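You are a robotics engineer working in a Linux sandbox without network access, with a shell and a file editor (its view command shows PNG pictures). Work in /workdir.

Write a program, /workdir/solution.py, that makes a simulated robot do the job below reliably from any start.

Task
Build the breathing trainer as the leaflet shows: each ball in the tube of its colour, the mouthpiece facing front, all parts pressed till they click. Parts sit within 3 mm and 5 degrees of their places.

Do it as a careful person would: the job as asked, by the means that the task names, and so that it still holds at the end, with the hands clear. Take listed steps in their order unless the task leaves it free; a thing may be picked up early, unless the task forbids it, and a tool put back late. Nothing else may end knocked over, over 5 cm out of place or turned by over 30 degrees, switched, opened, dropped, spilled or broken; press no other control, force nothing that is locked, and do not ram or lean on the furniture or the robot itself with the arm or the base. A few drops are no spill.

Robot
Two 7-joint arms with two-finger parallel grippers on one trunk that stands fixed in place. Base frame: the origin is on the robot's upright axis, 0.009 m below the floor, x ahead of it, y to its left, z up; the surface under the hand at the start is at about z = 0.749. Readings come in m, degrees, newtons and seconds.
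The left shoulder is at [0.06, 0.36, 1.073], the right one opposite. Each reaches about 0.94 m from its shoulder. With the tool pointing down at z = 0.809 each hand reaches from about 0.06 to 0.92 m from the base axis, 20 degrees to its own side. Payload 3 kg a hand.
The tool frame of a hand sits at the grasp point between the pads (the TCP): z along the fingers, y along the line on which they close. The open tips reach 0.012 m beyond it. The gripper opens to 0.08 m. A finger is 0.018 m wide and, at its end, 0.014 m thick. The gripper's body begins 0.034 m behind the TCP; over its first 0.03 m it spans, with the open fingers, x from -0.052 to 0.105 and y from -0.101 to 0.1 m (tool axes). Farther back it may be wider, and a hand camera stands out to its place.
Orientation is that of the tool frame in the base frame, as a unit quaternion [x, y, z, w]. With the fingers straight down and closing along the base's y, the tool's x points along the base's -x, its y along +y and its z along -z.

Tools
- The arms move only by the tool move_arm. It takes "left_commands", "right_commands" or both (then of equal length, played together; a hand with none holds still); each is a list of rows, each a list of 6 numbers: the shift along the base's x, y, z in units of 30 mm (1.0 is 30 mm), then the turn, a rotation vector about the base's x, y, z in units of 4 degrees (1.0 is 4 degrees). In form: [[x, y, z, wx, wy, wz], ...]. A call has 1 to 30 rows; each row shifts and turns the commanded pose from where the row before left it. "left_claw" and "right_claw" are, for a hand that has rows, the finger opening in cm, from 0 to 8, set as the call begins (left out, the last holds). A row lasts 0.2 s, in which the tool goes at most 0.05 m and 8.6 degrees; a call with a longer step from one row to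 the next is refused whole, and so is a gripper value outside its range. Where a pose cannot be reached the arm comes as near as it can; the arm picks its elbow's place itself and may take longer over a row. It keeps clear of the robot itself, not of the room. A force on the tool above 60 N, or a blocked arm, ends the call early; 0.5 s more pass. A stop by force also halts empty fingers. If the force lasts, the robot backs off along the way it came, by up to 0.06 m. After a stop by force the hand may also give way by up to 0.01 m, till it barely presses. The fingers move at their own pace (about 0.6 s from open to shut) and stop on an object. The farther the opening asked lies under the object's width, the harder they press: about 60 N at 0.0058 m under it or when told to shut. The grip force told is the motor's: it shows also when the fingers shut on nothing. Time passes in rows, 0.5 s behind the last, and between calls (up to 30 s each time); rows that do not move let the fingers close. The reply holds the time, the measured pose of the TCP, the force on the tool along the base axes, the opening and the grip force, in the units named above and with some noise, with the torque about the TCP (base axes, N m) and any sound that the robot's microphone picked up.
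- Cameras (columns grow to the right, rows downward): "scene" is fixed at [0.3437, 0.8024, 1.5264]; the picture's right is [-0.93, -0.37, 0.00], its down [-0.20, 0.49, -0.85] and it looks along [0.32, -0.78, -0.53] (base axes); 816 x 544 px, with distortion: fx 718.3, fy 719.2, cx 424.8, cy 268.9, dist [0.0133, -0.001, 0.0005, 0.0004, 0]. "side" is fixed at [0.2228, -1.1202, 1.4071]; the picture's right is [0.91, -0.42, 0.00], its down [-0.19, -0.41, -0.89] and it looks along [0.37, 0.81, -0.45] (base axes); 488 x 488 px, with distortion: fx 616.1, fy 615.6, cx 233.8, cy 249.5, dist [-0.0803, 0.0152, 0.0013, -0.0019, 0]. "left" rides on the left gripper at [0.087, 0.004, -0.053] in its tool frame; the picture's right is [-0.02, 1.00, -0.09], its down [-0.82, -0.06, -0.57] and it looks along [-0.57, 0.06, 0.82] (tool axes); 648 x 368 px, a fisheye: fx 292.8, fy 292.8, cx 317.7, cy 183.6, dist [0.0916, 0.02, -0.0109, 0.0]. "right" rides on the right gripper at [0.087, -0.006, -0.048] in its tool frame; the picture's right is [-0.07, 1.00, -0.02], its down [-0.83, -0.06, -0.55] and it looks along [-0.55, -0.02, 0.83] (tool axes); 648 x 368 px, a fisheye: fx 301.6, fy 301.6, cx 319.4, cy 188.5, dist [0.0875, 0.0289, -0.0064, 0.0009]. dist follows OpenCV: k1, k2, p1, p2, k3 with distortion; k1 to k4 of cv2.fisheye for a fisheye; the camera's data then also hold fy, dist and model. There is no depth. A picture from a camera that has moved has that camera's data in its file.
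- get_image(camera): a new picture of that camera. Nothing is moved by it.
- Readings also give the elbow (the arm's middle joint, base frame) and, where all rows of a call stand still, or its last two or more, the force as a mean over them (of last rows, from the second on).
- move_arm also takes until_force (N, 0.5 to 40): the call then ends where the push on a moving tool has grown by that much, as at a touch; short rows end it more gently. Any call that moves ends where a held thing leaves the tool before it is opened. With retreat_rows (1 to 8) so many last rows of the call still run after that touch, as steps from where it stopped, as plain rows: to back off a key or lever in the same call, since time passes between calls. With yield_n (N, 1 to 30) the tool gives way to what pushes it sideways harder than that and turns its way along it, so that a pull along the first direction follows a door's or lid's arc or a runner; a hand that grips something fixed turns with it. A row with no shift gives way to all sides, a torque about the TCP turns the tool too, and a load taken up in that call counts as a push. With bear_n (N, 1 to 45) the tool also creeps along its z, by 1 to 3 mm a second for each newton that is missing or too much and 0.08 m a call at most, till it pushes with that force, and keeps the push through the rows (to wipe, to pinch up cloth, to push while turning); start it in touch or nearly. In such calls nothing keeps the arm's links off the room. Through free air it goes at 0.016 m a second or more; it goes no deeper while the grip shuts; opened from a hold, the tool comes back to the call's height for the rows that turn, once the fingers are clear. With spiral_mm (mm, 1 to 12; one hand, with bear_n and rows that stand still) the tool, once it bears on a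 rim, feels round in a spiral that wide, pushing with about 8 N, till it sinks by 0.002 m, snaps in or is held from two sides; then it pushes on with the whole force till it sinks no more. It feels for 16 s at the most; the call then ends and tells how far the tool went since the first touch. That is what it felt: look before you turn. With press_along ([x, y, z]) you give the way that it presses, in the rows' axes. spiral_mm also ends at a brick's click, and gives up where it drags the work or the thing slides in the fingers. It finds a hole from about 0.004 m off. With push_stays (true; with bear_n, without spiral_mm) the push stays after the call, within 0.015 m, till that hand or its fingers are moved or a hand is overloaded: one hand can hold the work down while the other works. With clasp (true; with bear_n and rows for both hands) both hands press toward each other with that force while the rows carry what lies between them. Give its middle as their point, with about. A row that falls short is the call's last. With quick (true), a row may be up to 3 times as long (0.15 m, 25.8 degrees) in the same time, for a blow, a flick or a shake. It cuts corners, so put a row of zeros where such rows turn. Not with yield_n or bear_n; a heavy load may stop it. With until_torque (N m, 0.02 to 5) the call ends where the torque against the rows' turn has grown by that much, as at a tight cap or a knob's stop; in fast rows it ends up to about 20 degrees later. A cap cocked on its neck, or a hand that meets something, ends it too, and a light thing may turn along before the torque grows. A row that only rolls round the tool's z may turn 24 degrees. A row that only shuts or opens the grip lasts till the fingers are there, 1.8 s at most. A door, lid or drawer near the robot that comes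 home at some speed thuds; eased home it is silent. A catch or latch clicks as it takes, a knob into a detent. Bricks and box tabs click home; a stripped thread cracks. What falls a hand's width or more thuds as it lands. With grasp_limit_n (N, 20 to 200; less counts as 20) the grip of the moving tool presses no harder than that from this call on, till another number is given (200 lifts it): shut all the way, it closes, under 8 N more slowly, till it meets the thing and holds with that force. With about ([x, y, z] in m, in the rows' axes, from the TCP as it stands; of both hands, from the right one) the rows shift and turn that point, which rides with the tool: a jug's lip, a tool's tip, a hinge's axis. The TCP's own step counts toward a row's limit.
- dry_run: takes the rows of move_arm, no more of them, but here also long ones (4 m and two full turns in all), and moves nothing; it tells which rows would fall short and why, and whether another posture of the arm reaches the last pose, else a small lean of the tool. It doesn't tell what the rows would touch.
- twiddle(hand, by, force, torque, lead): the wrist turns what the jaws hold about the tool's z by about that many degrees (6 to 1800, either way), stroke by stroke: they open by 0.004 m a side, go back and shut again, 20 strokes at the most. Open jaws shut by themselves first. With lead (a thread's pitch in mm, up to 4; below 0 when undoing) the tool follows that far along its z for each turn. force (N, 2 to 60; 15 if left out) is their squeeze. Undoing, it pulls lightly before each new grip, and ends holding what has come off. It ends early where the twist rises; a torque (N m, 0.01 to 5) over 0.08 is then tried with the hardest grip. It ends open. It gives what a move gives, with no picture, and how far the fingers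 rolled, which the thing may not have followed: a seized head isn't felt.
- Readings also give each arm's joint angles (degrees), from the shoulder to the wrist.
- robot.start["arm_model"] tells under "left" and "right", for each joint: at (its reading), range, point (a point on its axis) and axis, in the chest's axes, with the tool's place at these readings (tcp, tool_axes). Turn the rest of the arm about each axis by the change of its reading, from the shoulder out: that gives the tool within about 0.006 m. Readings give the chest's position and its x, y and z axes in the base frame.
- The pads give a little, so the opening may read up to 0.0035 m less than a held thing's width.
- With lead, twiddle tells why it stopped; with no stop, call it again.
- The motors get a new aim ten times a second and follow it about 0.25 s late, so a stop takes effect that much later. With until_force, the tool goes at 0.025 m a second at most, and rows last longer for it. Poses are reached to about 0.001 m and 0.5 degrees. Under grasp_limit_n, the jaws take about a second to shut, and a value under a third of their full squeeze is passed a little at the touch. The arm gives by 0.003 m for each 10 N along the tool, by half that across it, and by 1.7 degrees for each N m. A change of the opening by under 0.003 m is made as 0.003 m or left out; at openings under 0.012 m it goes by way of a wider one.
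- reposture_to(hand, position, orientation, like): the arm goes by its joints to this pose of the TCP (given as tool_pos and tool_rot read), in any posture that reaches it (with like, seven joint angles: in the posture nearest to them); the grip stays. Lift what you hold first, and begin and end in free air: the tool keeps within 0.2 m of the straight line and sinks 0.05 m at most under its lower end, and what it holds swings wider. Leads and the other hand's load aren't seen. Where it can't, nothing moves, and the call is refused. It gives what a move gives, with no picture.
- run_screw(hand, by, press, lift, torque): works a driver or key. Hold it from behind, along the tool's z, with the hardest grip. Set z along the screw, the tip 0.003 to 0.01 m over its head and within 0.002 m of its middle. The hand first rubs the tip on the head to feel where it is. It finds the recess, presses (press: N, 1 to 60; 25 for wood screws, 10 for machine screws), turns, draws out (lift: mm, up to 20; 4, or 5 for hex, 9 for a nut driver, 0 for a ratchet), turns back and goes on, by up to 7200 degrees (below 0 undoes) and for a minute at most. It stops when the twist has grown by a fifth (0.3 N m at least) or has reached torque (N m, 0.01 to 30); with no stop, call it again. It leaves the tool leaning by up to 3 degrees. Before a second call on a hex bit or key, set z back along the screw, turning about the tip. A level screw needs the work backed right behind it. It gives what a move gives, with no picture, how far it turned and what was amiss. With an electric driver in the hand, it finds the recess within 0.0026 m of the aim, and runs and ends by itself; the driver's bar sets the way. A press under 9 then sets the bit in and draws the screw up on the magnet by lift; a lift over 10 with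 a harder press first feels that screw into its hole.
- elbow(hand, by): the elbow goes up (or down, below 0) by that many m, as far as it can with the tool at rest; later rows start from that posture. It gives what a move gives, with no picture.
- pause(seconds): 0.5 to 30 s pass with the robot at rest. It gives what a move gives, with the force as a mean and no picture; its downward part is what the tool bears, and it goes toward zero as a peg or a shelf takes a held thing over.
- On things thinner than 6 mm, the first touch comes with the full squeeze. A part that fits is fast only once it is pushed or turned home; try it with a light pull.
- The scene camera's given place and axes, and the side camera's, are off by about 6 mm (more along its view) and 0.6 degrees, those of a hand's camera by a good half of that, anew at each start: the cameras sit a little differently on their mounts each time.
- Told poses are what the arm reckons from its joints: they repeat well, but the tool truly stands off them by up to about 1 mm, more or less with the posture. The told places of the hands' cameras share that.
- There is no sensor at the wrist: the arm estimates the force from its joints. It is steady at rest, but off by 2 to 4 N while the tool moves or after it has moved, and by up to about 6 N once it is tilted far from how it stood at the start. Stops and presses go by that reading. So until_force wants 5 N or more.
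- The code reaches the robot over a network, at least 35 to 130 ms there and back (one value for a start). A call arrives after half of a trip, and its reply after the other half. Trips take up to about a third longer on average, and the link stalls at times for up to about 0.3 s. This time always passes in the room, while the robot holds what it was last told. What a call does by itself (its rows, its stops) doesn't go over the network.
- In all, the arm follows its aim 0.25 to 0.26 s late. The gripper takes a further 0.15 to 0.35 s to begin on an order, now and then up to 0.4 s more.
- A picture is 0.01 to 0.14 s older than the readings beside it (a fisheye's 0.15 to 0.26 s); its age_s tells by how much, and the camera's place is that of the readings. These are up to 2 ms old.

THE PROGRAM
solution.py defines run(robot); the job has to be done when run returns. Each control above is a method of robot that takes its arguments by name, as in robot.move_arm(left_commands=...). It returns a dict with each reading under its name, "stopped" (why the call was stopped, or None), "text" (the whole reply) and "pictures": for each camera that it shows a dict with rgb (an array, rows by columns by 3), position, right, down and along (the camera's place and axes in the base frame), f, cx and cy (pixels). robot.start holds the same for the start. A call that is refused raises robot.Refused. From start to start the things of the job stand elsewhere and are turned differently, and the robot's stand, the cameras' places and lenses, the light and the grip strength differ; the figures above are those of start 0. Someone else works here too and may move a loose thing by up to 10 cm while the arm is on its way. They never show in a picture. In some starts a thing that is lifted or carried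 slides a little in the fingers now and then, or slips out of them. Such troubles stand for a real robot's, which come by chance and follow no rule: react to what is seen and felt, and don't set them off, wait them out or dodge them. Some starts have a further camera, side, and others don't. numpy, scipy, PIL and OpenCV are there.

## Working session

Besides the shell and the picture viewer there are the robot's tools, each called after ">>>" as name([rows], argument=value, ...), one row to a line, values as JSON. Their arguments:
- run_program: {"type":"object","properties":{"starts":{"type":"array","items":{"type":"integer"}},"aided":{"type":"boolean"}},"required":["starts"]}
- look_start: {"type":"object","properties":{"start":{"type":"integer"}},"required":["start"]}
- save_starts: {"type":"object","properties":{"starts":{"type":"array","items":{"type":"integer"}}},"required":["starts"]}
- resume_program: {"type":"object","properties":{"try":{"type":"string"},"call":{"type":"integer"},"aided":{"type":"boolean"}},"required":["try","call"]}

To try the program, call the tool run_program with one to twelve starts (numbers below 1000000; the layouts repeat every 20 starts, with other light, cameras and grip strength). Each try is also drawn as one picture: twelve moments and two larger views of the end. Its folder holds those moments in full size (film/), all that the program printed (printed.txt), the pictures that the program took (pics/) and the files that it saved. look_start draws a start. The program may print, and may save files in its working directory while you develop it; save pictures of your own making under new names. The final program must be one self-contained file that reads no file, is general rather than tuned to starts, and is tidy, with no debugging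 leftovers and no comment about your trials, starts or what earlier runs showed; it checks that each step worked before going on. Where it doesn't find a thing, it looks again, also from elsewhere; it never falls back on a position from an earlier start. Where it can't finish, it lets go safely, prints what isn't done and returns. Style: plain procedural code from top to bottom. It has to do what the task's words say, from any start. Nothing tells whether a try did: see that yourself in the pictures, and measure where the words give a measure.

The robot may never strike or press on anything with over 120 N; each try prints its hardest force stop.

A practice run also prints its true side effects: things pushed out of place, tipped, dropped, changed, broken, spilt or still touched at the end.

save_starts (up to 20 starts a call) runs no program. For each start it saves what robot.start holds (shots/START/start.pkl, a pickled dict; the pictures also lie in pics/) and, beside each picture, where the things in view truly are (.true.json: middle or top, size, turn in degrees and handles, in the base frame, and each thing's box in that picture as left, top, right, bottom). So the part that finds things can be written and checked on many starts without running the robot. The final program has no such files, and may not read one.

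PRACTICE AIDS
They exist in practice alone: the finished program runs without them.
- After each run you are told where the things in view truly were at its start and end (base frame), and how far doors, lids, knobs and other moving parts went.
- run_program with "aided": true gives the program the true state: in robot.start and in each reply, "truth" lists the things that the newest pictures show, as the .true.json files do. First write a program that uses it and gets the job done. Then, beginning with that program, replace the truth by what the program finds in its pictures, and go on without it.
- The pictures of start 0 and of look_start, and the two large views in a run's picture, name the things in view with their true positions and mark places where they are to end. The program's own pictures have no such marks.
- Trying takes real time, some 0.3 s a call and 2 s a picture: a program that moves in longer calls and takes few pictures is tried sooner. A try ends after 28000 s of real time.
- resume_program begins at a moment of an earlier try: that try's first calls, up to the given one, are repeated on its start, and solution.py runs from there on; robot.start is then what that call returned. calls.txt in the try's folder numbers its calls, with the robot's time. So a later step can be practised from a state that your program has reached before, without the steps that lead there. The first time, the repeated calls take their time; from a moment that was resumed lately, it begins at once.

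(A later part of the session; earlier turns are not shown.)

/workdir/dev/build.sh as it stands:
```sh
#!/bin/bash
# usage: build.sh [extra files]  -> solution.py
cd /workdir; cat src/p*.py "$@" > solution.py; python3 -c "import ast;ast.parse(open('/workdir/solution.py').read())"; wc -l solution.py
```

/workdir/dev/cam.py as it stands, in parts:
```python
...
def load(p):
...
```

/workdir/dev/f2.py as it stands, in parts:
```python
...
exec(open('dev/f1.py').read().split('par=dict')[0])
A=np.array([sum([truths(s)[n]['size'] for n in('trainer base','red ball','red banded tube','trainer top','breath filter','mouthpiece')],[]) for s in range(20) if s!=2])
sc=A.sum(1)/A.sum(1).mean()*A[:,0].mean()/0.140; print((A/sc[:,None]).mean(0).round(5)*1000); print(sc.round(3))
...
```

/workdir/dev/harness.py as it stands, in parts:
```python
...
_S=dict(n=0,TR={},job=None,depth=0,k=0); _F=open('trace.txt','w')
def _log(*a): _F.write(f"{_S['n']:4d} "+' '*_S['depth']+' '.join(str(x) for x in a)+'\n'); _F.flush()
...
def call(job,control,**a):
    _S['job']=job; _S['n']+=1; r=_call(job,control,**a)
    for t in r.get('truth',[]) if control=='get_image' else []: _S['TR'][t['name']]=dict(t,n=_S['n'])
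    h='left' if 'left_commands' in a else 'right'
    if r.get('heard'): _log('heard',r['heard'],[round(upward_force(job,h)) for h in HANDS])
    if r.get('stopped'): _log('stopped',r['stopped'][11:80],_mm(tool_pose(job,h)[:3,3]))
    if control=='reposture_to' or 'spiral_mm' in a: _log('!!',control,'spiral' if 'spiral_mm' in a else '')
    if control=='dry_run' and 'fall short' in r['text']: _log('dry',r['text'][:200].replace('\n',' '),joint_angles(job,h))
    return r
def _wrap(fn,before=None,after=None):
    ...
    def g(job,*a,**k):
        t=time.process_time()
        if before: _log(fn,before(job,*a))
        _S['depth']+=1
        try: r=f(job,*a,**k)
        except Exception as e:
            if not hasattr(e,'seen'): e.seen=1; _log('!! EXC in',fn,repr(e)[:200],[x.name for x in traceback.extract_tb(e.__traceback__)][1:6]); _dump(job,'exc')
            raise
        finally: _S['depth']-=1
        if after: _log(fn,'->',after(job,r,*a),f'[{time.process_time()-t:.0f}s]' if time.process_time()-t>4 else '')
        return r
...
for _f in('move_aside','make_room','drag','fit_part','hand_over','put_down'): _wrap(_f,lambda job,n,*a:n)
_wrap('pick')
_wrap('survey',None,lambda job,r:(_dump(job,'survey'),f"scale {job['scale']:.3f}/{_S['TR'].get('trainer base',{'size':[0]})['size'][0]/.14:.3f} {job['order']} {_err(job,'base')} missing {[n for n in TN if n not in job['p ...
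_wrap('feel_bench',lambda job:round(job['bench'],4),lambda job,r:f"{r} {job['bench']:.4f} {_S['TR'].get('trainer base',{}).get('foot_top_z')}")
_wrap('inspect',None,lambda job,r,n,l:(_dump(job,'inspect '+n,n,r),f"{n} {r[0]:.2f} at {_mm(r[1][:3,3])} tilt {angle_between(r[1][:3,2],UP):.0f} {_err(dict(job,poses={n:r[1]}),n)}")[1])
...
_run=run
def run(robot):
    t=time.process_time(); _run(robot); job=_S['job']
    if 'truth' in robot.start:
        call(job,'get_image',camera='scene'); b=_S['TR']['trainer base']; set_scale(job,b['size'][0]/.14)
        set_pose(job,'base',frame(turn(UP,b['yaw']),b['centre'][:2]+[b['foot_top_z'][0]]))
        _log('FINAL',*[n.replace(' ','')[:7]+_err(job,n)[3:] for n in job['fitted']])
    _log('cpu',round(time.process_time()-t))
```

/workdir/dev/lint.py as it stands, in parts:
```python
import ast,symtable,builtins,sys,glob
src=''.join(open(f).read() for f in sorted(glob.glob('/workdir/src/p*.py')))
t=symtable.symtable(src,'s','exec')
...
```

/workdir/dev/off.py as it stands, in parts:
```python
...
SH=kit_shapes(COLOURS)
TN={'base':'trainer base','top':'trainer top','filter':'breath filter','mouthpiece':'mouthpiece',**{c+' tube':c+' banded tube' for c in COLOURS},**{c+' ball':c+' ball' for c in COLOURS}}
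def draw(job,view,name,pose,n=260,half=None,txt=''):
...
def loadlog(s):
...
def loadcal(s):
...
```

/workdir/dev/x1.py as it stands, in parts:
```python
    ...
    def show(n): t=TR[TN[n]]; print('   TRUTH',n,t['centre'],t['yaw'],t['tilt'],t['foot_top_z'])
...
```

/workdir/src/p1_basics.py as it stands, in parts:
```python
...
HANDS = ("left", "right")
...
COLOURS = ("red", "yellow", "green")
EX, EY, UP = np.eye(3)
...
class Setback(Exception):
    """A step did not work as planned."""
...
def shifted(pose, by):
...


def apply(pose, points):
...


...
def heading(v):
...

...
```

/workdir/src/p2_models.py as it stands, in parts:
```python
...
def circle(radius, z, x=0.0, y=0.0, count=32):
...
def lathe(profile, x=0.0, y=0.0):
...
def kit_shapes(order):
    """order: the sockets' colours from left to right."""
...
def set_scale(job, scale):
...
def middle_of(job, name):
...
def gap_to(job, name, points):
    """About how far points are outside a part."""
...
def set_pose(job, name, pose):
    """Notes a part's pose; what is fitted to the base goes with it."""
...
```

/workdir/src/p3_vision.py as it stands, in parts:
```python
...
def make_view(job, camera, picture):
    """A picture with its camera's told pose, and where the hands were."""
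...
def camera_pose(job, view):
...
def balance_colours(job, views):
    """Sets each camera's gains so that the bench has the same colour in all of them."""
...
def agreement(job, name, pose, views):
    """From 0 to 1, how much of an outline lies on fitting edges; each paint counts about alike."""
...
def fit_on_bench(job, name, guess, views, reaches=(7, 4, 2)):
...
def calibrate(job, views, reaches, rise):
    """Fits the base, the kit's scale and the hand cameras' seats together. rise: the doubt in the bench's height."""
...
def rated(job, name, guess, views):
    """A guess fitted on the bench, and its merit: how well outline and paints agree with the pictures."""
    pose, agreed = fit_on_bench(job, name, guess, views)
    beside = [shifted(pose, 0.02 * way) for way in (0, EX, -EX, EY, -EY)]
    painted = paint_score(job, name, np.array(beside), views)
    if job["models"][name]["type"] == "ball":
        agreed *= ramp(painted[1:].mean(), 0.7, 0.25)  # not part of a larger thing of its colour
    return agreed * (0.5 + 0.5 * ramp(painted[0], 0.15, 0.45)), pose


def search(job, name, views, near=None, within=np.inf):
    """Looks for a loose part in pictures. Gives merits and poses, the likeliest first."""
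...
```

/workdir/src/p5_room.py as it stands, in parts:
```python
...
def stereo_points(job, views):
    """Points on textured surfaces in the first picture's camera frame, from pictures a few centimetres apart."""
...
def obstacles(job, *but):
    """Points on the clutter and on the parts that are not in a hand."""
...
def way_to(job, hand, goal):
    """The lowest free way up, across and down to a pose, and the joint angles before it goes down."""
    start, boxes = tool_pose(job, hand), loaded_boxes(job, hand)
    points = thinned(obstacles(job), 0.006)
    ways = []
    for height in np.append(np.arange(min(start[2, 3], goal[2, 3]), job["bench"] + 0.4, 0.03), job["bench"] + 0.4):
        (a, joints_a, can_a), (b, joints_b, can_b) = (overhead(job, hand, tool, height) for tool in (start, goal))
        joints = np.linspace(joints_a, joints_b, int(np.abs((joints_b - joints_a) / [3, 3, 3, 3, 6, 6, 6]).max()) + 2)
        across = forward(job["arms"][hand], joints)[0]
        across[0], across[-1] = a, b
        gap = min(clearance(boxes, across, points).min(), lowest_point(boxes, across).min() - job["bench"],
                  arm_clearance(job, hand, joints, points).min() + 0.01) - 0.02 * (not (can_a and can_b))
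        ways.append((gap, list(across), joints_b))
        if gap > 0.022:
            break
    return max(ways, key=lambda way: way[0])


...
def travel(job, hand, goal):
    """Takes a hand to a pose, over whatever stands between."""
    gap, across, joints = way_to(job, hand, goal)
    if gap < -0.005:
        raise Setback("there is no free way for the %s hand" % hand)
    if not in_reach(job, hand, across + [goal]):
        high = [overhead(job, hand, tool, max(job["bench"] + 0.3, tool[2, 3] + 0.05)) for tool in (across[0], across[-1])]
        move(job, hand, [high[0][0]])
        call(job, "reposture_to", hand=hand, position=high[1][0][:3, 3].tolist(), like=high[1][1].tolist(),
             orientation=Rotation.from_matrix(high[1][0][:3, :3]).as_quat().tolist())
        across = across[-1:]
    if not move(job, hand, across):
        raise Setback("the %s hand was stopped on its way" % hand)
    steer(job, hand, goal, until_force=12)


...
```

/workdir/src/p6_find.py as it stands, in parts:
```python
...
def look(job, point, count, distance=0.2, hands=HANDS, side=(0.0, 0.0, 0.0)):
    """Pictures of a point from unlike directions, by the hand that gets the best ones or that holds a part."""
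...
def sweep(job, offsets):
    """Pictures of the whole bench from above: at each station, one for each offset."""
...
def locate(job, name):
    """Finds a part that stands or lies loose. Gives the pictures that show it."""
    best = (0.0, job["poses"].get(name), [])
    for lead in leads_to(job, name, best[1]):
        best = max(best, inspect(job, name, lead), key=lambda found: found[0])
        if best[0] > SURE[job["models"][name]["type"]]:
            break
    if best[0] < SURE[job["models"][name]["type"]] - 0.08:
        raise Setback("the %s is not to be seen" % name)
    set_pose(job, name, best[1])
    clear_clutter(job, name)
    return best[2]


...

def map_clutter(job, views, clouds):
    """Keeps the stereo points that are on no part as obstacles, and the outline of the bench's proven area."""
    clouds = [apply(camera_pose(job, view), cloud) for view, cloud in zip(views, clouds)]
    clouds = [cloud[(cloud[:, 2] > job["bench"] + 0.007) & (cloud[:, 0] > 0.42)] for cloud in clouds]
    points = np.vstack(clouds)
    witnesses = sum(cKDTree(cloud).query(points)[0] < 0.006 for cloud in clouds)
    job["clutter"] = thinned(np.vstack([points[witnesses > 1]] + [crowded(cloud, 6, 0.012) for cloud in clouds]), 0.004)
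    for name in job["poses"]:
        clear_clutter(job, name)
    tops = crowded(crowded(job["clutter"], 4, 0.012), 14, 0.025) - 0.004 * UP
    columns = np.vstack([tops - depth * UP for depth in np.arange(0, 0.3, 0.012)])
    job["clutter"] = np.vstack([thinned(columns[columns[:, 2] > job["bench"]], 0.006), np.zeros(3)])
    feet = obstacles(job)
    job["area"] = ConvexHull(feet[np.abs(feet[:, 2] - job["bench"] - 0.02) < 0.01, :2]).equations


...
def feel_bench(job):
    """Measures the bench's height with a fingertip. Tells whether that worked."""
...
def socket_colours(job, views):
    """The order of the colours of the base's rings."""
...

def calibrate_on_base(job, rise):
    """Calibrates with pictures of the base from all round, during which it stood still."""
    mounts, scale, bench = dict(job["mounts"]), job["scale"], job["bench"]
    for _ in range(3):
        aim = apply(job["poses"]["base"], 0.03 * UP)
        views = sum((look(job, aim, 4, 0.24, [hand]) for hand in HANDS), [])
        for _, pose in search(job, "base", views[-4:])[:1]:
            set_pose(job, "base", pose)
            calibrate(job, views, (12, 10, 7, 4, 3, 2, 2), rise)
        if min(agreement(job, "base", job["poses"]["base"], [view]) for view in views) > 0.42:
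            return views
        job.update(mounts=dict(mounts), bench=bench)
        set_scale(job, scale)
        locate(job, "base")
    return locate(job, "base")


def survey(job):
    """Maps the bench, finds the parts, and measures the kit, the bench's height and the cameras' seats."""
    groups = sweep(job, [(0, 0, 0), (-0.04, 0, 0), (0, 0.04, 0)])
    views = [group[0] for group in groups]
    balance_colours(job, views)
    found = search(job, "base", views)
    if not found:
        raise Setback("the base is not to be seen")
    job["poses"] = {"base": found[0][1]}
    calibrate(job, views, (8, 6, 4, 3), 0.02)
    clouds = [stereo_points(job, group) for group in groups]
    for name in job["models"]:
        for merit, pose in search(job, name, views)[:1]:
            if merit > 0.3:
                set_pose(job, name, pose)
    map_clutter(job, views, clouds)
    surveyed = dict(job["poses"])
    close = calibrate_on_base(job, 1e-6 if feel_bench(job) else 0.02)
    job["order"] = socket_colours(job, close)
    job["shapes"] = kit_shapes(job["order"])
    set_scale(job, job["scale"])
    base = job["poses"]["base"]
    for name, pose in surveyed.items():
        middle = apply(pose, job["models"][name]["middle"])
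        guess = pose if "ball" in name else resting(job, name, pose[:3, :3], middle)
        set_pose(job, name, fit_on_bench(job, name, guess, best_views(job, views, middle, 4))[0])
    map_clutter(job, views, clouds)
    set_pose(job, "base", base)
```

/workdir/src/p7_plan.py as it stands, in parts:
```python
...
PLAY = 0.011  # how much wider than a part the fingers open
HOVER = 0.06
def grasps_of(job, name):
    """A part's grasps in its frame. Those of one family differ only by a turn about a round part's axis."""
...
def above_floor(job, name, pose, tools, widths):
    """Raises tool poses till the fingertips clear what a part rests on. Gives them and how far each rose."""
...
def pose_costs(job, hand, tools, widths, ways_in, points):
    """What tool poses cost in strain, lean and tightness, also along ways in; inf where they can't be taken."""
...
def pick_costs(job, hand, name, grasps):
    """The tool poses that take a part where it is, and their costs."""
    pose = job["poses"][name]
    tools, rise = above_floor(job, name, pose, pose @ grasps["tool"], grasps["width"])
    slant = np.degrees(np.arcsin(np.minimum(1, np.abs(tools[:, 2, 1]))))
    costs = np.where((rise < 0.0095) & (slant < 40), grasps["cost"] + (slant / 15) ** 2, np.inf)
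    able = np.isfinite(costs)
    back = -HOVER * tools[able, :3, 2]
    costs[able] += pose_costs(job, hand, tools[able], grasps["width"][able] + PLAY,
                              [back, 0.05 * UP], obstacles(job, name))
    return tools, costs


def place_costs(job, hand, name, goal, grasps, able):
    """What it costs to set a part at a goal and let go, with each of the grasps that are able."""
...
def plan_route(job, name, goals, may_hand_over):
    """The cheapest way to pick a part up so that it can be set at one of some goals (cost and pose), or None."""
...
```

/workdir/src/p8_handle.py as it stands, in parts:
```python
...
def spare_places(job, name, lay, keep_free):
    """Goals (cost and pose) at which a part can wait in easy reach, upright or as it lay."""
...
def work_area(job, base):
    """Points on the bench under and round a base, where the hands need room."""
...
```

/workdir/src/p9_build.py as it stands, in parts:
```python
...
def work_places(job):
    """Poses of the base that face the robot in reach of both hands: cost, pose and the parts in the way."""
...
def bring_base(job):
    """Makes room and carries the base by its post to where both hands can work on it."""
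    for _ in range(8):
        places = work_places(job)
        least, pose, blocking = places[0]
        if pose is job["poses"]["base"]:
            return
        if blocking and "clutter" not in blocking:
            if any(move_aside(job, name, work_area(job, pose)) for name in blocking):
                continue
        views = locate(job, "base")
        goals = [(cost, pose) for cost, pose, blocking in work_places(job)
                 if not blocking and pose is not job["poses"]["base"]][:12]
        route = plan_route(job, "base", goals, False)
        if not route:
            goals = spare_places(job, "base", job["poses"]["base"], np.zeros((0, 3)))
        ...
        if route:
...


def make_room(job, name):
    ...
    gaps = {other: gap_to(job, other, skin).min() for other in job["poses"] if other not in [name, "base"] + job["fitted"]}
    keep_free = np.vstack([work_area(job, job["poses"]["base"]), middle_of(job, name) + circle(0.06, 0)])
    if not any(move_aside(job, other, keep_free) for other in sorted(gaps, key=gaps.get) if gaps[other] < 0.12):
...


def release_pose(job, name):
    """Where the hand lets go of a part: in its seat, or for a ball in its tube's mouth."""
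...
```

```bash
cd /workdir && grep -l "cal{s}.pkl" dev/*.py; for f in $(grep -l "dump.*cal{s}.pkl" dev/*.py); do cat $f; done; cat runs/013_start17/pics/010_left.json; head -30 runs/013_start17/calls.txt | cut -c1-200
```

```text
dev/off.py
dev/t5.py
exec(open('/workdir/dev/off.py').read())
cv2.setNumThreads(1)
for s in map(int,sys.argv[1:]):
    job,groups,cal,TR=loadlog(s); V=[g[0] for g in groups]; B0=job['poses']['base']
    job['poses']['base'],q0=search(job,'base',cal[-4:])
    q=calibrate(job,cal,(12,10,7,4,3,2,2))
    qs=[round(agreement([find_edges(job,v,'base',job['poses']['base'],2)]),2) for v in cal]
    out=f"{s} cal {q0:.2f} {qs} "
    if TR: out+=f"{job['scale']/(TR['trainer base']['size'][0]/.14):.3f} {((middle_of(job,'base')-TR['trainer base']['centre'])*1000).round(1)}"
    job['poses']['base']=B0
    Ps=[stereo_points(job,g) for g in groups]; out+='\n   '
    for n in SH:
        pose,q=search(job,n,V)
        if pose is None: out+=f' {n}:NONE'; continue
        job['poses'][n]=pose; e=np.linalg.norm(middle_of(job,n)-TR[TN[n]]['centre'])*1000 if TR else 0
        ps=paint_score(job,n,pose[None],best_views(job,V,middle_of(job,n),4))[0]
        bad=e>3 or (TR and 'ball' not in n and abs(angle_between(pose[:3,2],UP)-TR[TN[n]]['tilt'])>8)
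        out+=f" {n[0]+n.split()[-1][:2] if ' ' in n else n[:3]}:{q:.2f}/{ps:.2f}"+(f'[BAD {e:.0f}]' if bad else '')
    print(out)
    del job['shapes'],job['models']; pickle.dump((job,groups,cal,TR,Ps),open(f'v/cal{s}.pkl','wb'))
{"position": [0.4661, 0.4395, 1.092], "right": [-0.0605, 0.998, -0.0177], "down": [0.9012, 0.0622, 0.4288], "along": [0.429, 0.01, -0.9032], "f": 310.2, "cx": 310.2, "cy": 174.0, "fy": 310.2, "dist": [0.1308, 0.0104, -0.0066, 0.0003], "model": "fisheye", "age_s": 0.211}1 2.7 s dry_run
2 5.5 s move_arm
3 6.3 s move_arm
4 6.5 s dry_run
5 10.3 s move_arm
6 11.3 s move_arm
7 12.7 s pause
8 12.9 s get_image
9 13.0 s dry_run
10 14.4 s move_arm
11 15.3 s move_arm
12 16.7 s pause
13 16.8 s get_image
14 17.0 s dry_run
15 18.4 s move_arm
16 19.2 s move_arm
17 20.6 s pause
18 20.7 s get_image
19 20.9 s dry_run
20 24.1 s move_arm
21 24.9 s move_arm
22 26.4 s pause
23 26.5 s get_image
24 26.6 s dry_run
25 28.1 s move_arm
26 28.9 s move_arm
27 30.3 s pause
28 30.4 s get_image
29 30.6 s dry_run
30 31.8 s move_arm
```

```bash
cd /workdir && cat > dev/t8.py <<'E'
exec(open('/workdir/dev/off.py').read())
cv2.setNumThreads(1)
for s in map(int,sys.argv[1:]):
    job,groups,cal,TR=loadlog(s); V=[g[0] for g in groups]; job['fitted']=[]; job['order']=COLOURS
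    if not TR: continue
    b=TR['trainer base']; ts=(sum(b['size'])+sum(TR['trainer top']['size'][:2])+TR['red banded tube']['size'][2])/(.14+.112+.115+.128+.058+.105)
    out=f"{s} sv {job['scale']/ts:.3f}"
    j0=dict(job)
    for tag,views,fix in (('c',cal,0),('c+z',cal,1),('cs',cal+V,0),('cs+z',cal+V,1)):
        job=dict(j0,mounts=dict(j0['mounts']),poses=dict(j0['poses']))
        p=search(job,'base',cal[-4:])[0][1]
        if fix: p[2,3]=b['foot_top_z'][0]
        job['poses']['base']=p
        calibrate(job,views,(12,10,7,4,3,2,2),1e-6 if fix else .02)
        out+=f" | {tag} {job['scale']/ts:.3f} dz{1000*(job['bench']-b['foot_top_z'][0]):.1f} m{[round(1000*job['mounts'][h][2,3],1) for h in HANDS]} a{agreement(job,'base',job['poses']['base'],cal):.2f}".replace('np.float64','').replace('(','').replace(')','')
    print(out)
E
export OMP_NUM_THREADS=1 OPENBLAS_NUM_THREADS=1; (python3 dev/t8.py 0 1 3 5 7 & python3 dev/t8.py 9 11 13 14 16; wait)
```

```text
0 sv 0.995 | c 0.998 dz-0.2 m[2.0, 0.1] a0.87 | c+z 0.997 dz-0.0 m[1.9, 0.1] a0.87 | cs 0.997 dz-0.1 m[2.1, 0.3] a0.87 | cs+z 0.996 dz-0.0 m[2.0, 0.3] a0.87
1 sv 0.997 | c 1.002 dz0.2 m[-2.6, -0.4] a0.86 | c+z 1.002 dz0.0 m[-2.4, -0.3] a0.86 | cs 0.999 dz-0.3 m[-1.4, 0.6] a0.86 | cs+z 0.999 dz0.0 m[-1.6, 0.4] a0.86
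3 sv 0.994 | c 0.994 dz1.3 m[0.6, -1.5] a0.87 | c+z 0.995 dz0.0 m[1.6, -0.5] a0.86 | cs 0.994 dz1.3 m[0.7, -1.5] a0.87 | cs+z 0.995 dz0.0 m[1.6, -0.6] a0.86
5 sv 0.995 | c 0.994 dz0.6 m[-4.4, -3.6] a0.84 | c+z 0.995 dz0.0 m[-4.0, -3.3] a0.84 | cs 0.995 dz0.3 m[-4.3, -3.5] a0.84 | cs+z 0.995 dz0.0 m[-4.1, -3.3] a0.84
7 sv 0.997 | c 0.999 dz0.0 m[-0.3, 3.2] a0.78 | c+z 0.999 dz-0.0 m[-0.2, 3.2] a0.78 | cs 0.997 dz-0.0 m[-0.1, 3.6] a0.78 | cs+z 0.997 dz-0.0 m[-0.1, 3.6] a0.78
9 sv 0.994 | c 0.995 dz-0.4 m[-0.1, -1.1] a0.76 | c+z 0.995 dz0.0 m[-0.4, -1.3] a0.76 | cs 0.995 dz-0.4 m[-0.1, -1.1] a0.76 | cs+z 0.995 dz0.0 m[-0.4, -1.5] a0.76
11 sv 0.994 | c 0.991 dz1.7 m[-4.8, -2.2] a0.86 | c+z 0.995 dz-0.0 m[-4.7, -1.8] a0.86 | cs 0.993 dz1.7 m[-5.2, -2.7] a0.86 | cs+z 0.994 dz-0.0 m[-4.3, -1.6] a0.84
13 sv 0.995 | c 0.997 dz3.2 m[0.8, -1.8] a0.86 | c+z 0.997 dz0.0 m[3.3, 0.9] a0.83 | cs 0.997 dz3.2 m[0.8, -1.8] a0.86 | cs+z 0.997 dz0.0 m[3.3, 0.9] a0.83
14 sv 0.997 | c 0.994 dz0.1 m[-4.6, -2.7] a0.85 | c+z 0.994 dz-0.0 m[-4.6, -2.7] a0.85 | cs 0.996 dz-0.4 m[-4.9, -2.9] a0.85 | cs+z 0.996 dz-0.0 m[-5.1, -3.2] a0.85
16 sv 0.996 | c 1.003 dz-0.2 m[-0.6, -1.7] a0.87 | c+z 1.003 dz0.0 m[-0.7, -1.8] a0.87 | cs 0.999 dz-0.2 m[0.4, -0.6] a0.86 | cs+z 0.999 dz0.0 m[0.2, -0.8] a0.86
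```

```bash
cd /workdir && cat >> dev/off.py <<'E'
import json,os
from PIL import Image
def loadd(run,pat):
    f=sorted(glob.glob(f'/workdir/runs/{run:03d}_*/d{pat}*.pkl'))[0]
    job,TR,ex=pickle.load(open(f,'rb')); job['shapes']=SH; set_scale(job,job['scale']); return job,TR,ex
def runviews(run,job):
    out=[]
    for f in sorted(glob.glob(f'/workdir/runs/{run:03d}_*/pics/*.json'),key=lambda f:int(os.path.basename(f).split('_')[0])):
        n,c=os.path.basename(f)[:-5].split('_')
        if int(n)==0 or c not in HANDS: continue
        p=json.load(open(f)); p['rgb']=np.array(Image.open(f[:-4]+'png').convert('RGB')); v=make_view(job,c,p)
        v['hands']={c:(v['told']@np.linalg.inv(job['lenses'][c]),.08)}; v['n']=int(n); out.append(v)
        if len(out)>=runviews.limit: break
    return out
runviews.limit=40
def save(name,ims,cols):
    ims=list(ims); ims+=[ims[0]*0]*(-len(ims)%cols)
    Image.fromarray(np.vstack([np.hstack(ims[i:i+cols]) for i in range(0,len(ims),cols)])).save('/workdir/v/'+name)
np.set_printoptions(precision=3,suppress=True,linewidth=160,legacy='1.25')
E
cat > /tmp/a.py <<'E'
exec(open('/workdir/dev/off.py').read())
job,TR,_=loadd(13,'0182'); V=runviews(13,job)
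sv=V[:24:3]; cal=V[24:32]
job['mounts']={h:np.eye(4) for h in HANDS}; job['poses']={}; job['bench']=.745; set_scale(job,1)
f=search(job,'base',sv); print([round(x[0],2) for x in f]); job['poses']={'base':f[0][1]}
def rep(t,vs): print(t,round(job['scale'],3),round(job['bench'],4),[job['mounts'][h][:3,3]*1000 for h in HANDS],[round(agreement(job,'base',job['poses']['base'],[v]),2) for v in vs])
for i in range(2):
    calibrate(job,sv,(8,6,4,3),.02); rep('sv',sv)
    print('top',[(round(m,2),p[:3,3]) for m,p in search(job,'top',sv)[:3]])
    if i==0: ims=[draw(job,v,'base',job['poses']['base']) for v in sv]; j1=dict(job,mounts=dict(job['mounts']),poses=dict(job['poses']))
job=j1; job['bench']=.7329
job['poses']['base']=search(job,'base',cal[-4:])[0][1]; print(job['poses']['base'][:3,3])
calibrate(job,cal,(12,10,7,4,3,2,2),1e-6); rep('cal',cal)
save('a.png',ims+[draw(job,v,'base',job['poses']['base']) for v in cal],4)
E
cd dev && python3 /tmp/a.py 2>&1 | tail -20; PYTHONPATH=/workdir/dev python3 /tmp/a.py
```

```text
Traceback (most recent call last):
  File "/tmp/a.py", line 1, in <module>
    exec(open('/workdir/dev/off.py').read())
    ~~~~^^^^^^^^^^^^^^^^^^^^^^^^^^^^^^^^^^^^
  File "<string>", line 3, in <module>
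ModuleNotFoundError: No module named 'cam'Traceback (most recent call last):
  File "/tmp/a.py", line 1, in <module>
    exec(open('/workdir/dev/off.py').read())
    ~~~~^^^^^^^^^^^^^^^^^^^^^^^^^^^^^^^^^^^^
  File "<string>", line 2, in <module>
  File "/workdir/src/p1_basics.py", line 8, in <module>
    import cv2
ModuleNotFoundError: No module named 'cv2'
```

```bash
cd /workdir && sed -i '1s/.*/import pickle,time,sys,glob; sys.path.insert(0,"\/workdir\/dev")/' dev/off.py && python3 /tmp/a.py
```

```text
[0.41, 0.05, 0.04, 0.04, 0.04, 0.03, 0.03, 0.03]
sv 1.026 0.7327 [array([-1.572, -1.075, -1.119]), array([ 1.877,  1.749, -0.948])] [0.9, 0.47, 0.66, 0.92, 0.45, 0.53, 0.78, 0.66]
top [(0.3, array([ 0.509, -0.395,  0.751])), (0.21, array([ 0.509, -0.395,  0.732])), (0.21, array([ 0.512, -0.409,  0.751]))]
sv 1.026 0.7324 [array([-1.757, -1.536, -0.83 ]), array([ 2.067,  1.767, -0.556])] [0.89, 0.48, 0.65, 0.92, 0.45, 0.54, 0.78, 0.67]
top [(0.29, array([ 0.51 , -0.395,  0.751])), (0.21, array([ 0.512, -0.406,  0.751])), (0.2, array([ 0.51 , -0.395,  0.732]))]
[ 0.712 -0.136  0.731]
cal 1.062 0.7314 [array([-1.338, -0.503, -7.004]), array([ 3.163,  1.437, -8.099])] [0.72, 0.83, 0.82, 0.73, 0.8, 0.79, 0.67, 0.79]
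```

View /workdir/v/a.png

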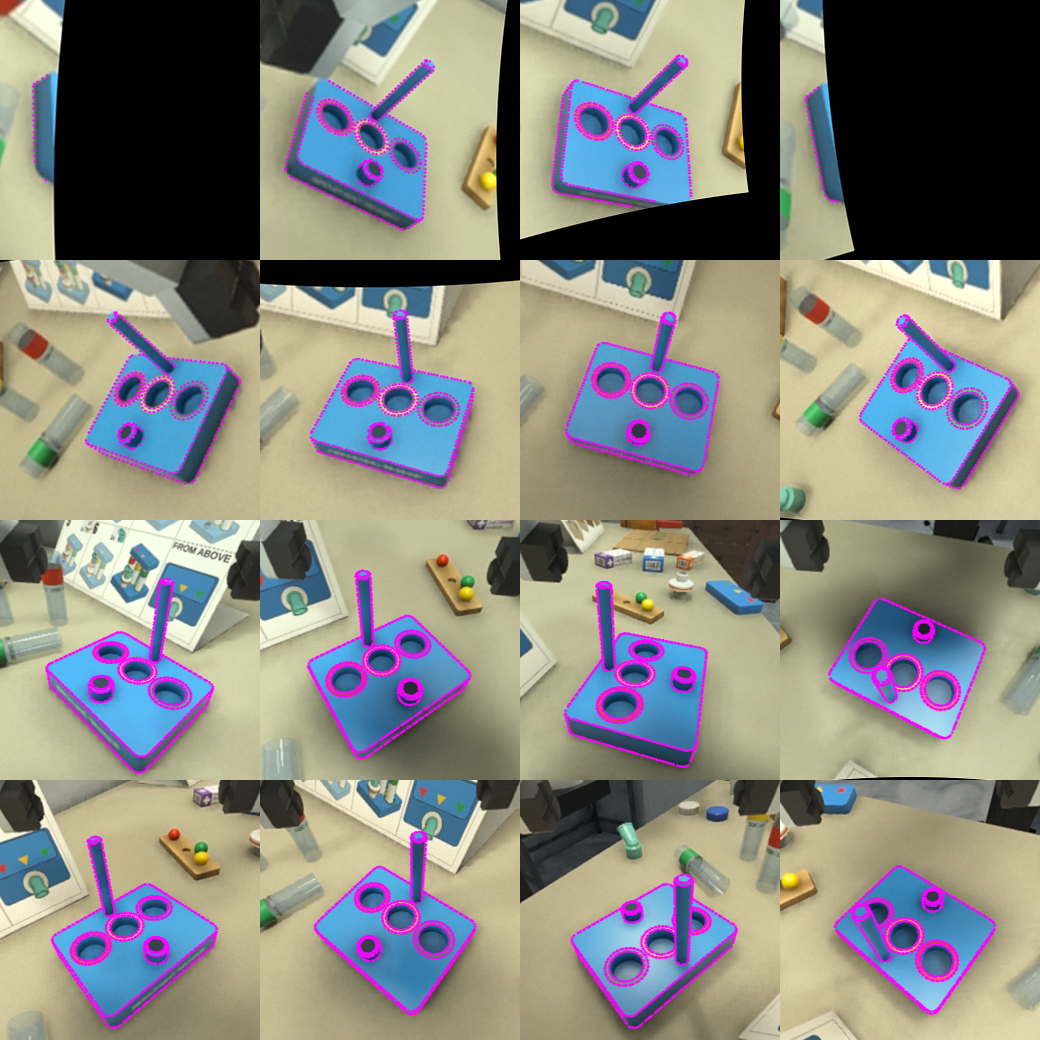

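```bash
cd /workdir && cat > /tmp/a.py <<'E'
exec(open('/workdir/dev/off.py').read())
job,TR,(n,goals,m)=loadd(13,'0573_plan')
g=grasps_of(job,n); print(len(g['tool']),g['tool'][0])
for h in HANDS:
    t,c=pick_costs(job,h,n,g); print(h,np.isfinite(c).sum(),c.min())
    c=place_costs(job,h,n,goals[0][1],g,np.ones(len(c),bool)); print(h,np.isfinite(c).sum(),c.min())
P=job['clutter']; d=P-job['poses'][n][:3,3]; k=np.linalg.norm(d[:,:2],axis=1)<.05; d=d[k]; print((d[np.argsort(-d[:,2])][:20]*1000).round(0).tolist())
tools,rise=above_floor(job,n,job['poses'][n],job['poses'][n]@g['tool'],g['width']); print(rise.min(),job['poses'][n])
E
python3 /tmp/a.py
```

```text
264 [[-0.643  0.    -0.766  0.   ]
 [ 0.     1.     0.     0.   ]
 [ 0.766  0.    -0.643  0.004]
 [ 0.     0.     0.     1.   ]]
left 0 inf
left 207 1.2013307507030722
right 0 inf
right 242 1.2013307507030722
[[24.0, -10.0, 14.0], [16.0, -10.0, 13.0], [24.0, -20.0, 12.0], [31.0, -11.0, 11.0], [23.0, -5.0, 10.0], [35.0, -15.0, 10.0], [31.0, -22.0, 8.0], [32.0, -18.0, 8.0], [38.0, -10.0, 7.0], [37.0, -24.0, 6.0], [21.0, -14.0, 5.0], [20.0, -40.0, 4.0], [1.0, 21.0, 4.0], [25.0, 9.0, 3.0], [-6.0, 21.0, 2.0], [-6.0, 25.0, 2.0], [24.0, -10.0, 2.0], [-19.0, -16.0, 2.0], [22.0, -2.0, 2.0], [37.0, -9.0, 2.0]]
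0.0011704301649866355 [[ 1.     0.     0.     0.695]
 [-0.     1.     0.    -0.314]
 [-0.    -0.     1.     0.752]
 [ 0.     0.     0.     1.   ]]
```

```bash
cd /workdir && cat > dev/ed.py <<'E'
import glob
def rep(old,new):
    hits=[f for f in sorted(glob.glob('/workdir/src/p*.py'))+['/workdir/dev/harness.py'] if old in open(f).read()]
    assert len(hits)==1 and open(hits[0]).read().count(old)==1,(hits,old)
    s=open(hits[0]).read().replace(old,new); open(hits[0],'w').write(s)
def fn(name,new):
    import re
    for f in sorted(glob.glob('/workdir/src/p*.py')):
        s=open(f).read(); m=re.search(r'^def '+name+r'\(.*?(?=^\S|\Z)',s.replace('def '+name+'(','def '+name+'(',1),re.S|re.M) if False else re.search(r'^def '+name+r'\([^\n]*\n(?:(?: [^\n]*)?\n)*',s,re.M)
        if m:
            body=new.strip('\n'); end=m.end()==len(s)
            s=s[:m.start()]+(body+('\n' if end else '\n\n\n') if body else '')+s[m.end():]
            open(f,'w').write(s.rstrip('\n')+'\n'); return
    raise KeyError(name)
E
cat > /tmp/e.py <<'E'
exec(open('/workdir/dev/ed.py').read())
fn('cell_of','')
fn('calibrate_on_base','''
def calibrate_on_base(job, rise):
    """Calibrates with pictures of the base from all round, near and far, during which it stood still."""
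    mounts, scale, bench = dict(job["mounts"]), job["scale"], job["bench"]
    for _ in range(3):
        aim = apply(job["poses"]["base"], 0.03 * UP)
        views = sum((look(job, aim, count, distance, [hand])
                     for hand in HANDS for count, distance in ((2, 0.34), (3, 0.2))), [])
        for _, pose in search(job, "base", views[-5:])[:1]:
            set_pose(job, "base", shifted(pose, (bench - pose[2, 3]) * UP))
            calibrate(job, views, (12, 10, 7, 4, 3, 2, 2), rise)
        if min(agreement(job, "base", job["poses"]["base"], [view]) for view in views) > 0.42:
            return views
        job.update(mounts=dict(mounts), bench=bench)
        set_scale(job, scale)
        locate(job, "base")
    return locate(job, "base")


def map_bench(job, groups):
    """Notes the parts and the clutter that groups of pictures show."""
    views = [group[0] for group in groups]
    job["poses"] = {}
    for name in job["models"]:
        for merit, pose in search(job, name, views)[:1]:
            if merit > 0.3 or name == "base":
                set_pose(job, name, pose)
    map_clutter(job, [apply(camera_pose(job, group[0]), stereo_points(job, group)) for group in groups])
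''')
fn('survey','''
def survey(job):
    """Maps the bench, finds the parts, and measures the kit, the bench's height and the cameras' seats."""
    groups = sweep(job, [(0, 0, 0), (-0.04, 0, 0), (0, 0.04, 0)])
    views = [group[0] for group in groups]
    balance_colours(job, views)
    found = search(job, "base", views)
    if not found:
        raise Setback("the base is not to be seen")
    job["poses"] = {"base": found[0][1]}
    calibrate(job, views, (8, 8, 6, 4, 3), 0.02)
    map_bench(job, groups)
    close = calibrate_on_base(job, 1e-6 if feel_bench(job) else 0.02)
    job["order"] = socket_colours(job, close)
    job["shapes"] = kit_shapes(job["order"])
    set_scale(job, job["scale"])
    base = job["poses"]["base"]
    map_bench(job, groups)
    set_pose(job, "base", base)
''')
rep('''def map_clutter(job, views, clouds):''','def map_clutter(job, clouds):')
rep('''    clouds = [apply(camera_pose(job, view), cloud) for view, cloud in zip(views, clouds)]\n''','')
rep('''    pose, agreed = fit_on_bench(job, name, guess, views)
    beside''','''    reaches = (14, 9, 6, 4, 2) if job["models"][name]["type"] in ("base", "top") else (7, 4, 2)
    pose, agreed = fit_on_bench(job, name, guess, views, reaches)
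    beside''')
rep('''    back = -HOVER * tools[able, :3, 2]
    costs[able] += pose_costs(job, hand, tools[able], grasps["width"][able] + PLAY,
                              [back, 0.05 * UP], obstacles(job, name))
    return tools, costs''','''    doubtful = clutter_near(job, name, 0.03)  # stereo smears round a part's outline
    costs[able] += pose_costs(job, hand, tools[able], grasps["width"][able] + PLAY, [-HOVER * tools[able, :3, 2], 0.05 * UP],
                              obstacles(dict(job, clutter=job["clutter"][~doubtful]), name))
    aside = tools[:, :3, 1] * (grasps["width"][:, None] / 2 + 0.013)
    tips = [tools[:, :3, 3] + side * aside - back * tools[:, :3, 2] for side in (1, -1) for back in (0.0, 0.018)]
    crowding = cKDTree(job["clutter"][doubtful]).query_ball_point(tips, 0.012, return_length=True).sum(0)
    return tools, costs + 0.2 * crowding''')
fn('clear_clutter','''
def clutter_near(job, name, margin):
    near = np.linalg.norm(job["clutter"] - middle_of(job, name), axis=1) < job["models"][name]["radius"] + margin
    near[near] = gap_to(job, name, job["clutter"][near]) < margin
    return near


def clear_clutter(job, name):
    """Takes a part's own points out of the clutter."""
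    job["clutter"] = job["clutter"][~clutter_near(job, name, 0.009)]
''')
rep('middle_of(job, name) + circle(0.06, 0)]','middle_of(job, name) + lathe([(0.05, 0), (0.12, 0)])]')
rep('gap, across, joints = way_to(job, hand, goal)','gap, across = way_to(job, hand, goal)')
rep('ways.append((gap, list(across), joints_b))','ways.append((gap, list(across)))')
rep('"""The lowest free way up, across and down to a pose, and the joint angles before it goes down."""','"""The lowest free way across to above a pose: its clearance and its poses."""')
rep('''        places = work_places(job)
        least, pose, blocking = places[0]
''','''        _, pose, blocking = work_places(job)[0]
''')
E
python3 /tmp/e.py && python3 dev/lint.py
cat > dev/t9.py <<'E'
# offline: full planning on logged surveys
exec(open('/workdir/dev/off.py').read())
cv2.setNumThreads(1)
def planall(job):
    out=''
    c,pose,bl=work_places(job)[0]
    if pose is not job['poses']['base']:
        out+=f" work {pose[:2,3]} {heading(pose[:3,0]):.0f} c{c:.1f} {bl}"
        for n in bl:
            if n=='clutter': continue
            g=spare_places(job,n,job['poses'][n],work_area(job,pose)); r=plan_route(job,n,g,False); out+=f" aside {n} {r and round(r['cost'],1)}"
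            if g: set_pose(job,n,min(g,key=lambda x:x[0])[1])
        r=plan_route(job,'base',[(c,p) for c,p,b in work_places(job) if not b and p is not job['poses']['base']][:12],False); out+=f" base {r and round(r['cost'],1)}"
        set_pose(job,'base',pose)
    out+='\n    '
    for n in [c+k for k in(' tube',' ball') for c in('yellow','red','green')]+['top','filter','mouthpiece']:
        if n in job['poses']:
            t=time.time(); r=plan_route(job,n,[(0.,release_pose(job,n)[0])],'ball' not in n)
            out+=f" {n[0]+n.split()[-1][:2] if ' ' in n else n[:3]}:"+(f"{r['cost']:.1f}{r['hand'][0]}{'H'*bool(r['onward'])}" if r else 'NONE')+(f'[{time.time()-t:.0f}s]' if time.time()-t>10 else '')
        job['fitted'].append(n); set_pose(job,'base',job['poses']['base'])
    return out
if __name__=='__main__':
  for s in map(int,sys.argv[1:]):
    job,groups,cal,TR,Ps=loadcal(s); job.update(fitted=[],order=COLOURS,held={})
    map_bench(job,groups)
    bad=[n for n in TN if n not in job['poses'] or TR and np.linalg.norm(middle_of(job,n)-TR[TN[n]]['centre'])>.004]
    print(s,'bad',bad,planall(job),flush=True)
E
export OMP_NUM_THREADS=1 OPENBLAS_NUM_THREADS=1; (python3 dev/t9.py 0 1 2 3 5 7 & python3 dev/t9.py 9 11 13 14 16; wait)
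```

```text
unused: []
long lines []
9 bad []  work [ 0.64  -0.015] -105 c1.7 ['red tube'] aside red tube 1.9 base 0.4
     ytu:3.4lH rtu:0.0l gtu:0.0r yba:1.5r rba:1.4r gba:1.3r top:NONE fil:1.8r mou:0.3r
0 bad []  work [ 0.67 -0.06] -105 c2.6 ['red tube'] aside red tube 0.4 base 1.5
     ytu:4.2lH rtu:0.0r gtu:2.8r yba:1.3r rba:1.2r gba:1.5r top:0.7r fil:2.1l[11s] mou:4.3rH
1 bad []  work [0.64  0.015] -90 c1.3 ['top'] aside top 2.5 base 0.0
     ytu:4.7lH rtu:0.0l gtu:0.0l yba:2.5r rba:1.2r gba:1.5r top:0.8l fil:2.5r mou:4.9rH
11 bad []  work [0.64 0.03] -90 c1.4 ['green tube'] aside green tube 2.3 base 0.1
     ytu:5.4l rtu:0.1l gtu:0.0l yba:2.9r rba:1.3r gba:1.3r top:4.6r fil:2.0l mou:0.5r
13 bad ['base', 'top', 'mouthpiece', 'green tube']  work [0.655 0.015] -90 c1.4 ['top'] aside top 1.1 base 0.1
     ytu:0.0l rtu:2.4l gtu:3.2lH yba:1.3r rba:1.3r gba:1.2r top:0.7l fil:1.9r mou:NONE
2 bad ['yellow ball']  work [0.685 0.06 ] -90 c3.8 ['top', 'red tube'] aside top 4.3 aside red tube 3.0 base 1.2
     ytu:3.2rH rtu:0.0l gtu:3.2rH yba:2.5r rba:1.3r gba:1.2r top:0.9r fil:2.2r mou:4.5rH
14 bad []  work [ 0.625 -0.075] -90 c3.2 ['top', 'filter'] aside top 1.5 aside filter 0.5 base 0.6
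     ytu:3.1lH rtu:0.1l gtu:0.0l yba:1.2r rba:1.4r gba:1.2r top:0.6l fil:2.0r mou:4.9rH
3 bad []  work [ 0.64  -0.075] -90 c1.9 ['top'] aside top 1.5 base 1.0
     ytu:0.1l rtu:2.9l gtu:3.2lH yba:1.2r rba:1.2r gba:1.3r top:0.9r fil:1.9r mou:0.7r
16 bad []  work [ 0.655 -0.03 ] -90 c0.1 [] base 0.1
     ytu:4.5l rtu:0.0l gtu:0.0l yba:1.2r rba:1.5r gba:1.4r top:NONE fil:1.9r mou:5.4rH
5 bad []  work [0.64  0.045] -90 c1.5 ['green tube'] aside green tube 2.2 base 0.3
     ytu:4.1lH rtu:3.5lH[13s] gtu:0.0l yba:1.3r rba:1.3r gba:1.5r top:0.7l fil:4.7l mou:0.5r
7 bad []  work [0.655 0.015] -90 c1.4 ['yellow tube'] aside yellow tube 2.7 base 0.1
     ytu:0.0r rtu:3.3lH gtu:0.1l yba:1.3r rba:1.3r gba:1.4r top:NONE fil:1.9r mou:5.4rH[11s]
```

```bash
cd /workdir && cat > /tmp/e.py <<'E'
exec(open('/workdir/dev/ed.py').read())
rep("_S['job']=job; _S['n']+=1; r=_call","_S['job']=job; _S['n']+=1\n    if _S['n']>1500 or _S['k']>5: _S['n']=_S['k']=0; raise SystemError('abort')\n    r=_call")
rep("e.seen=1; _log(","e.seen=1; _S['k']+=1; _log(")
rep("t=time.process_time(); _run(robot); job=_S['job']","t=time.process_time()\n    try: _run(robot)\n    except SystemError: print('ABORTED')\n    job=_S['job']")
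rep("_wrap('pick')\n","_wrap('pick')\n_wrap('calibrate_on_base',None,lambda job,r,a:[round(agreement(job,'base',job['poses']['base'],[v]),2) for v in r])\n")
E
python3 /tmp/e.py; dev/build.sh dev/harness.py
```

```text
1976 solution.py
```

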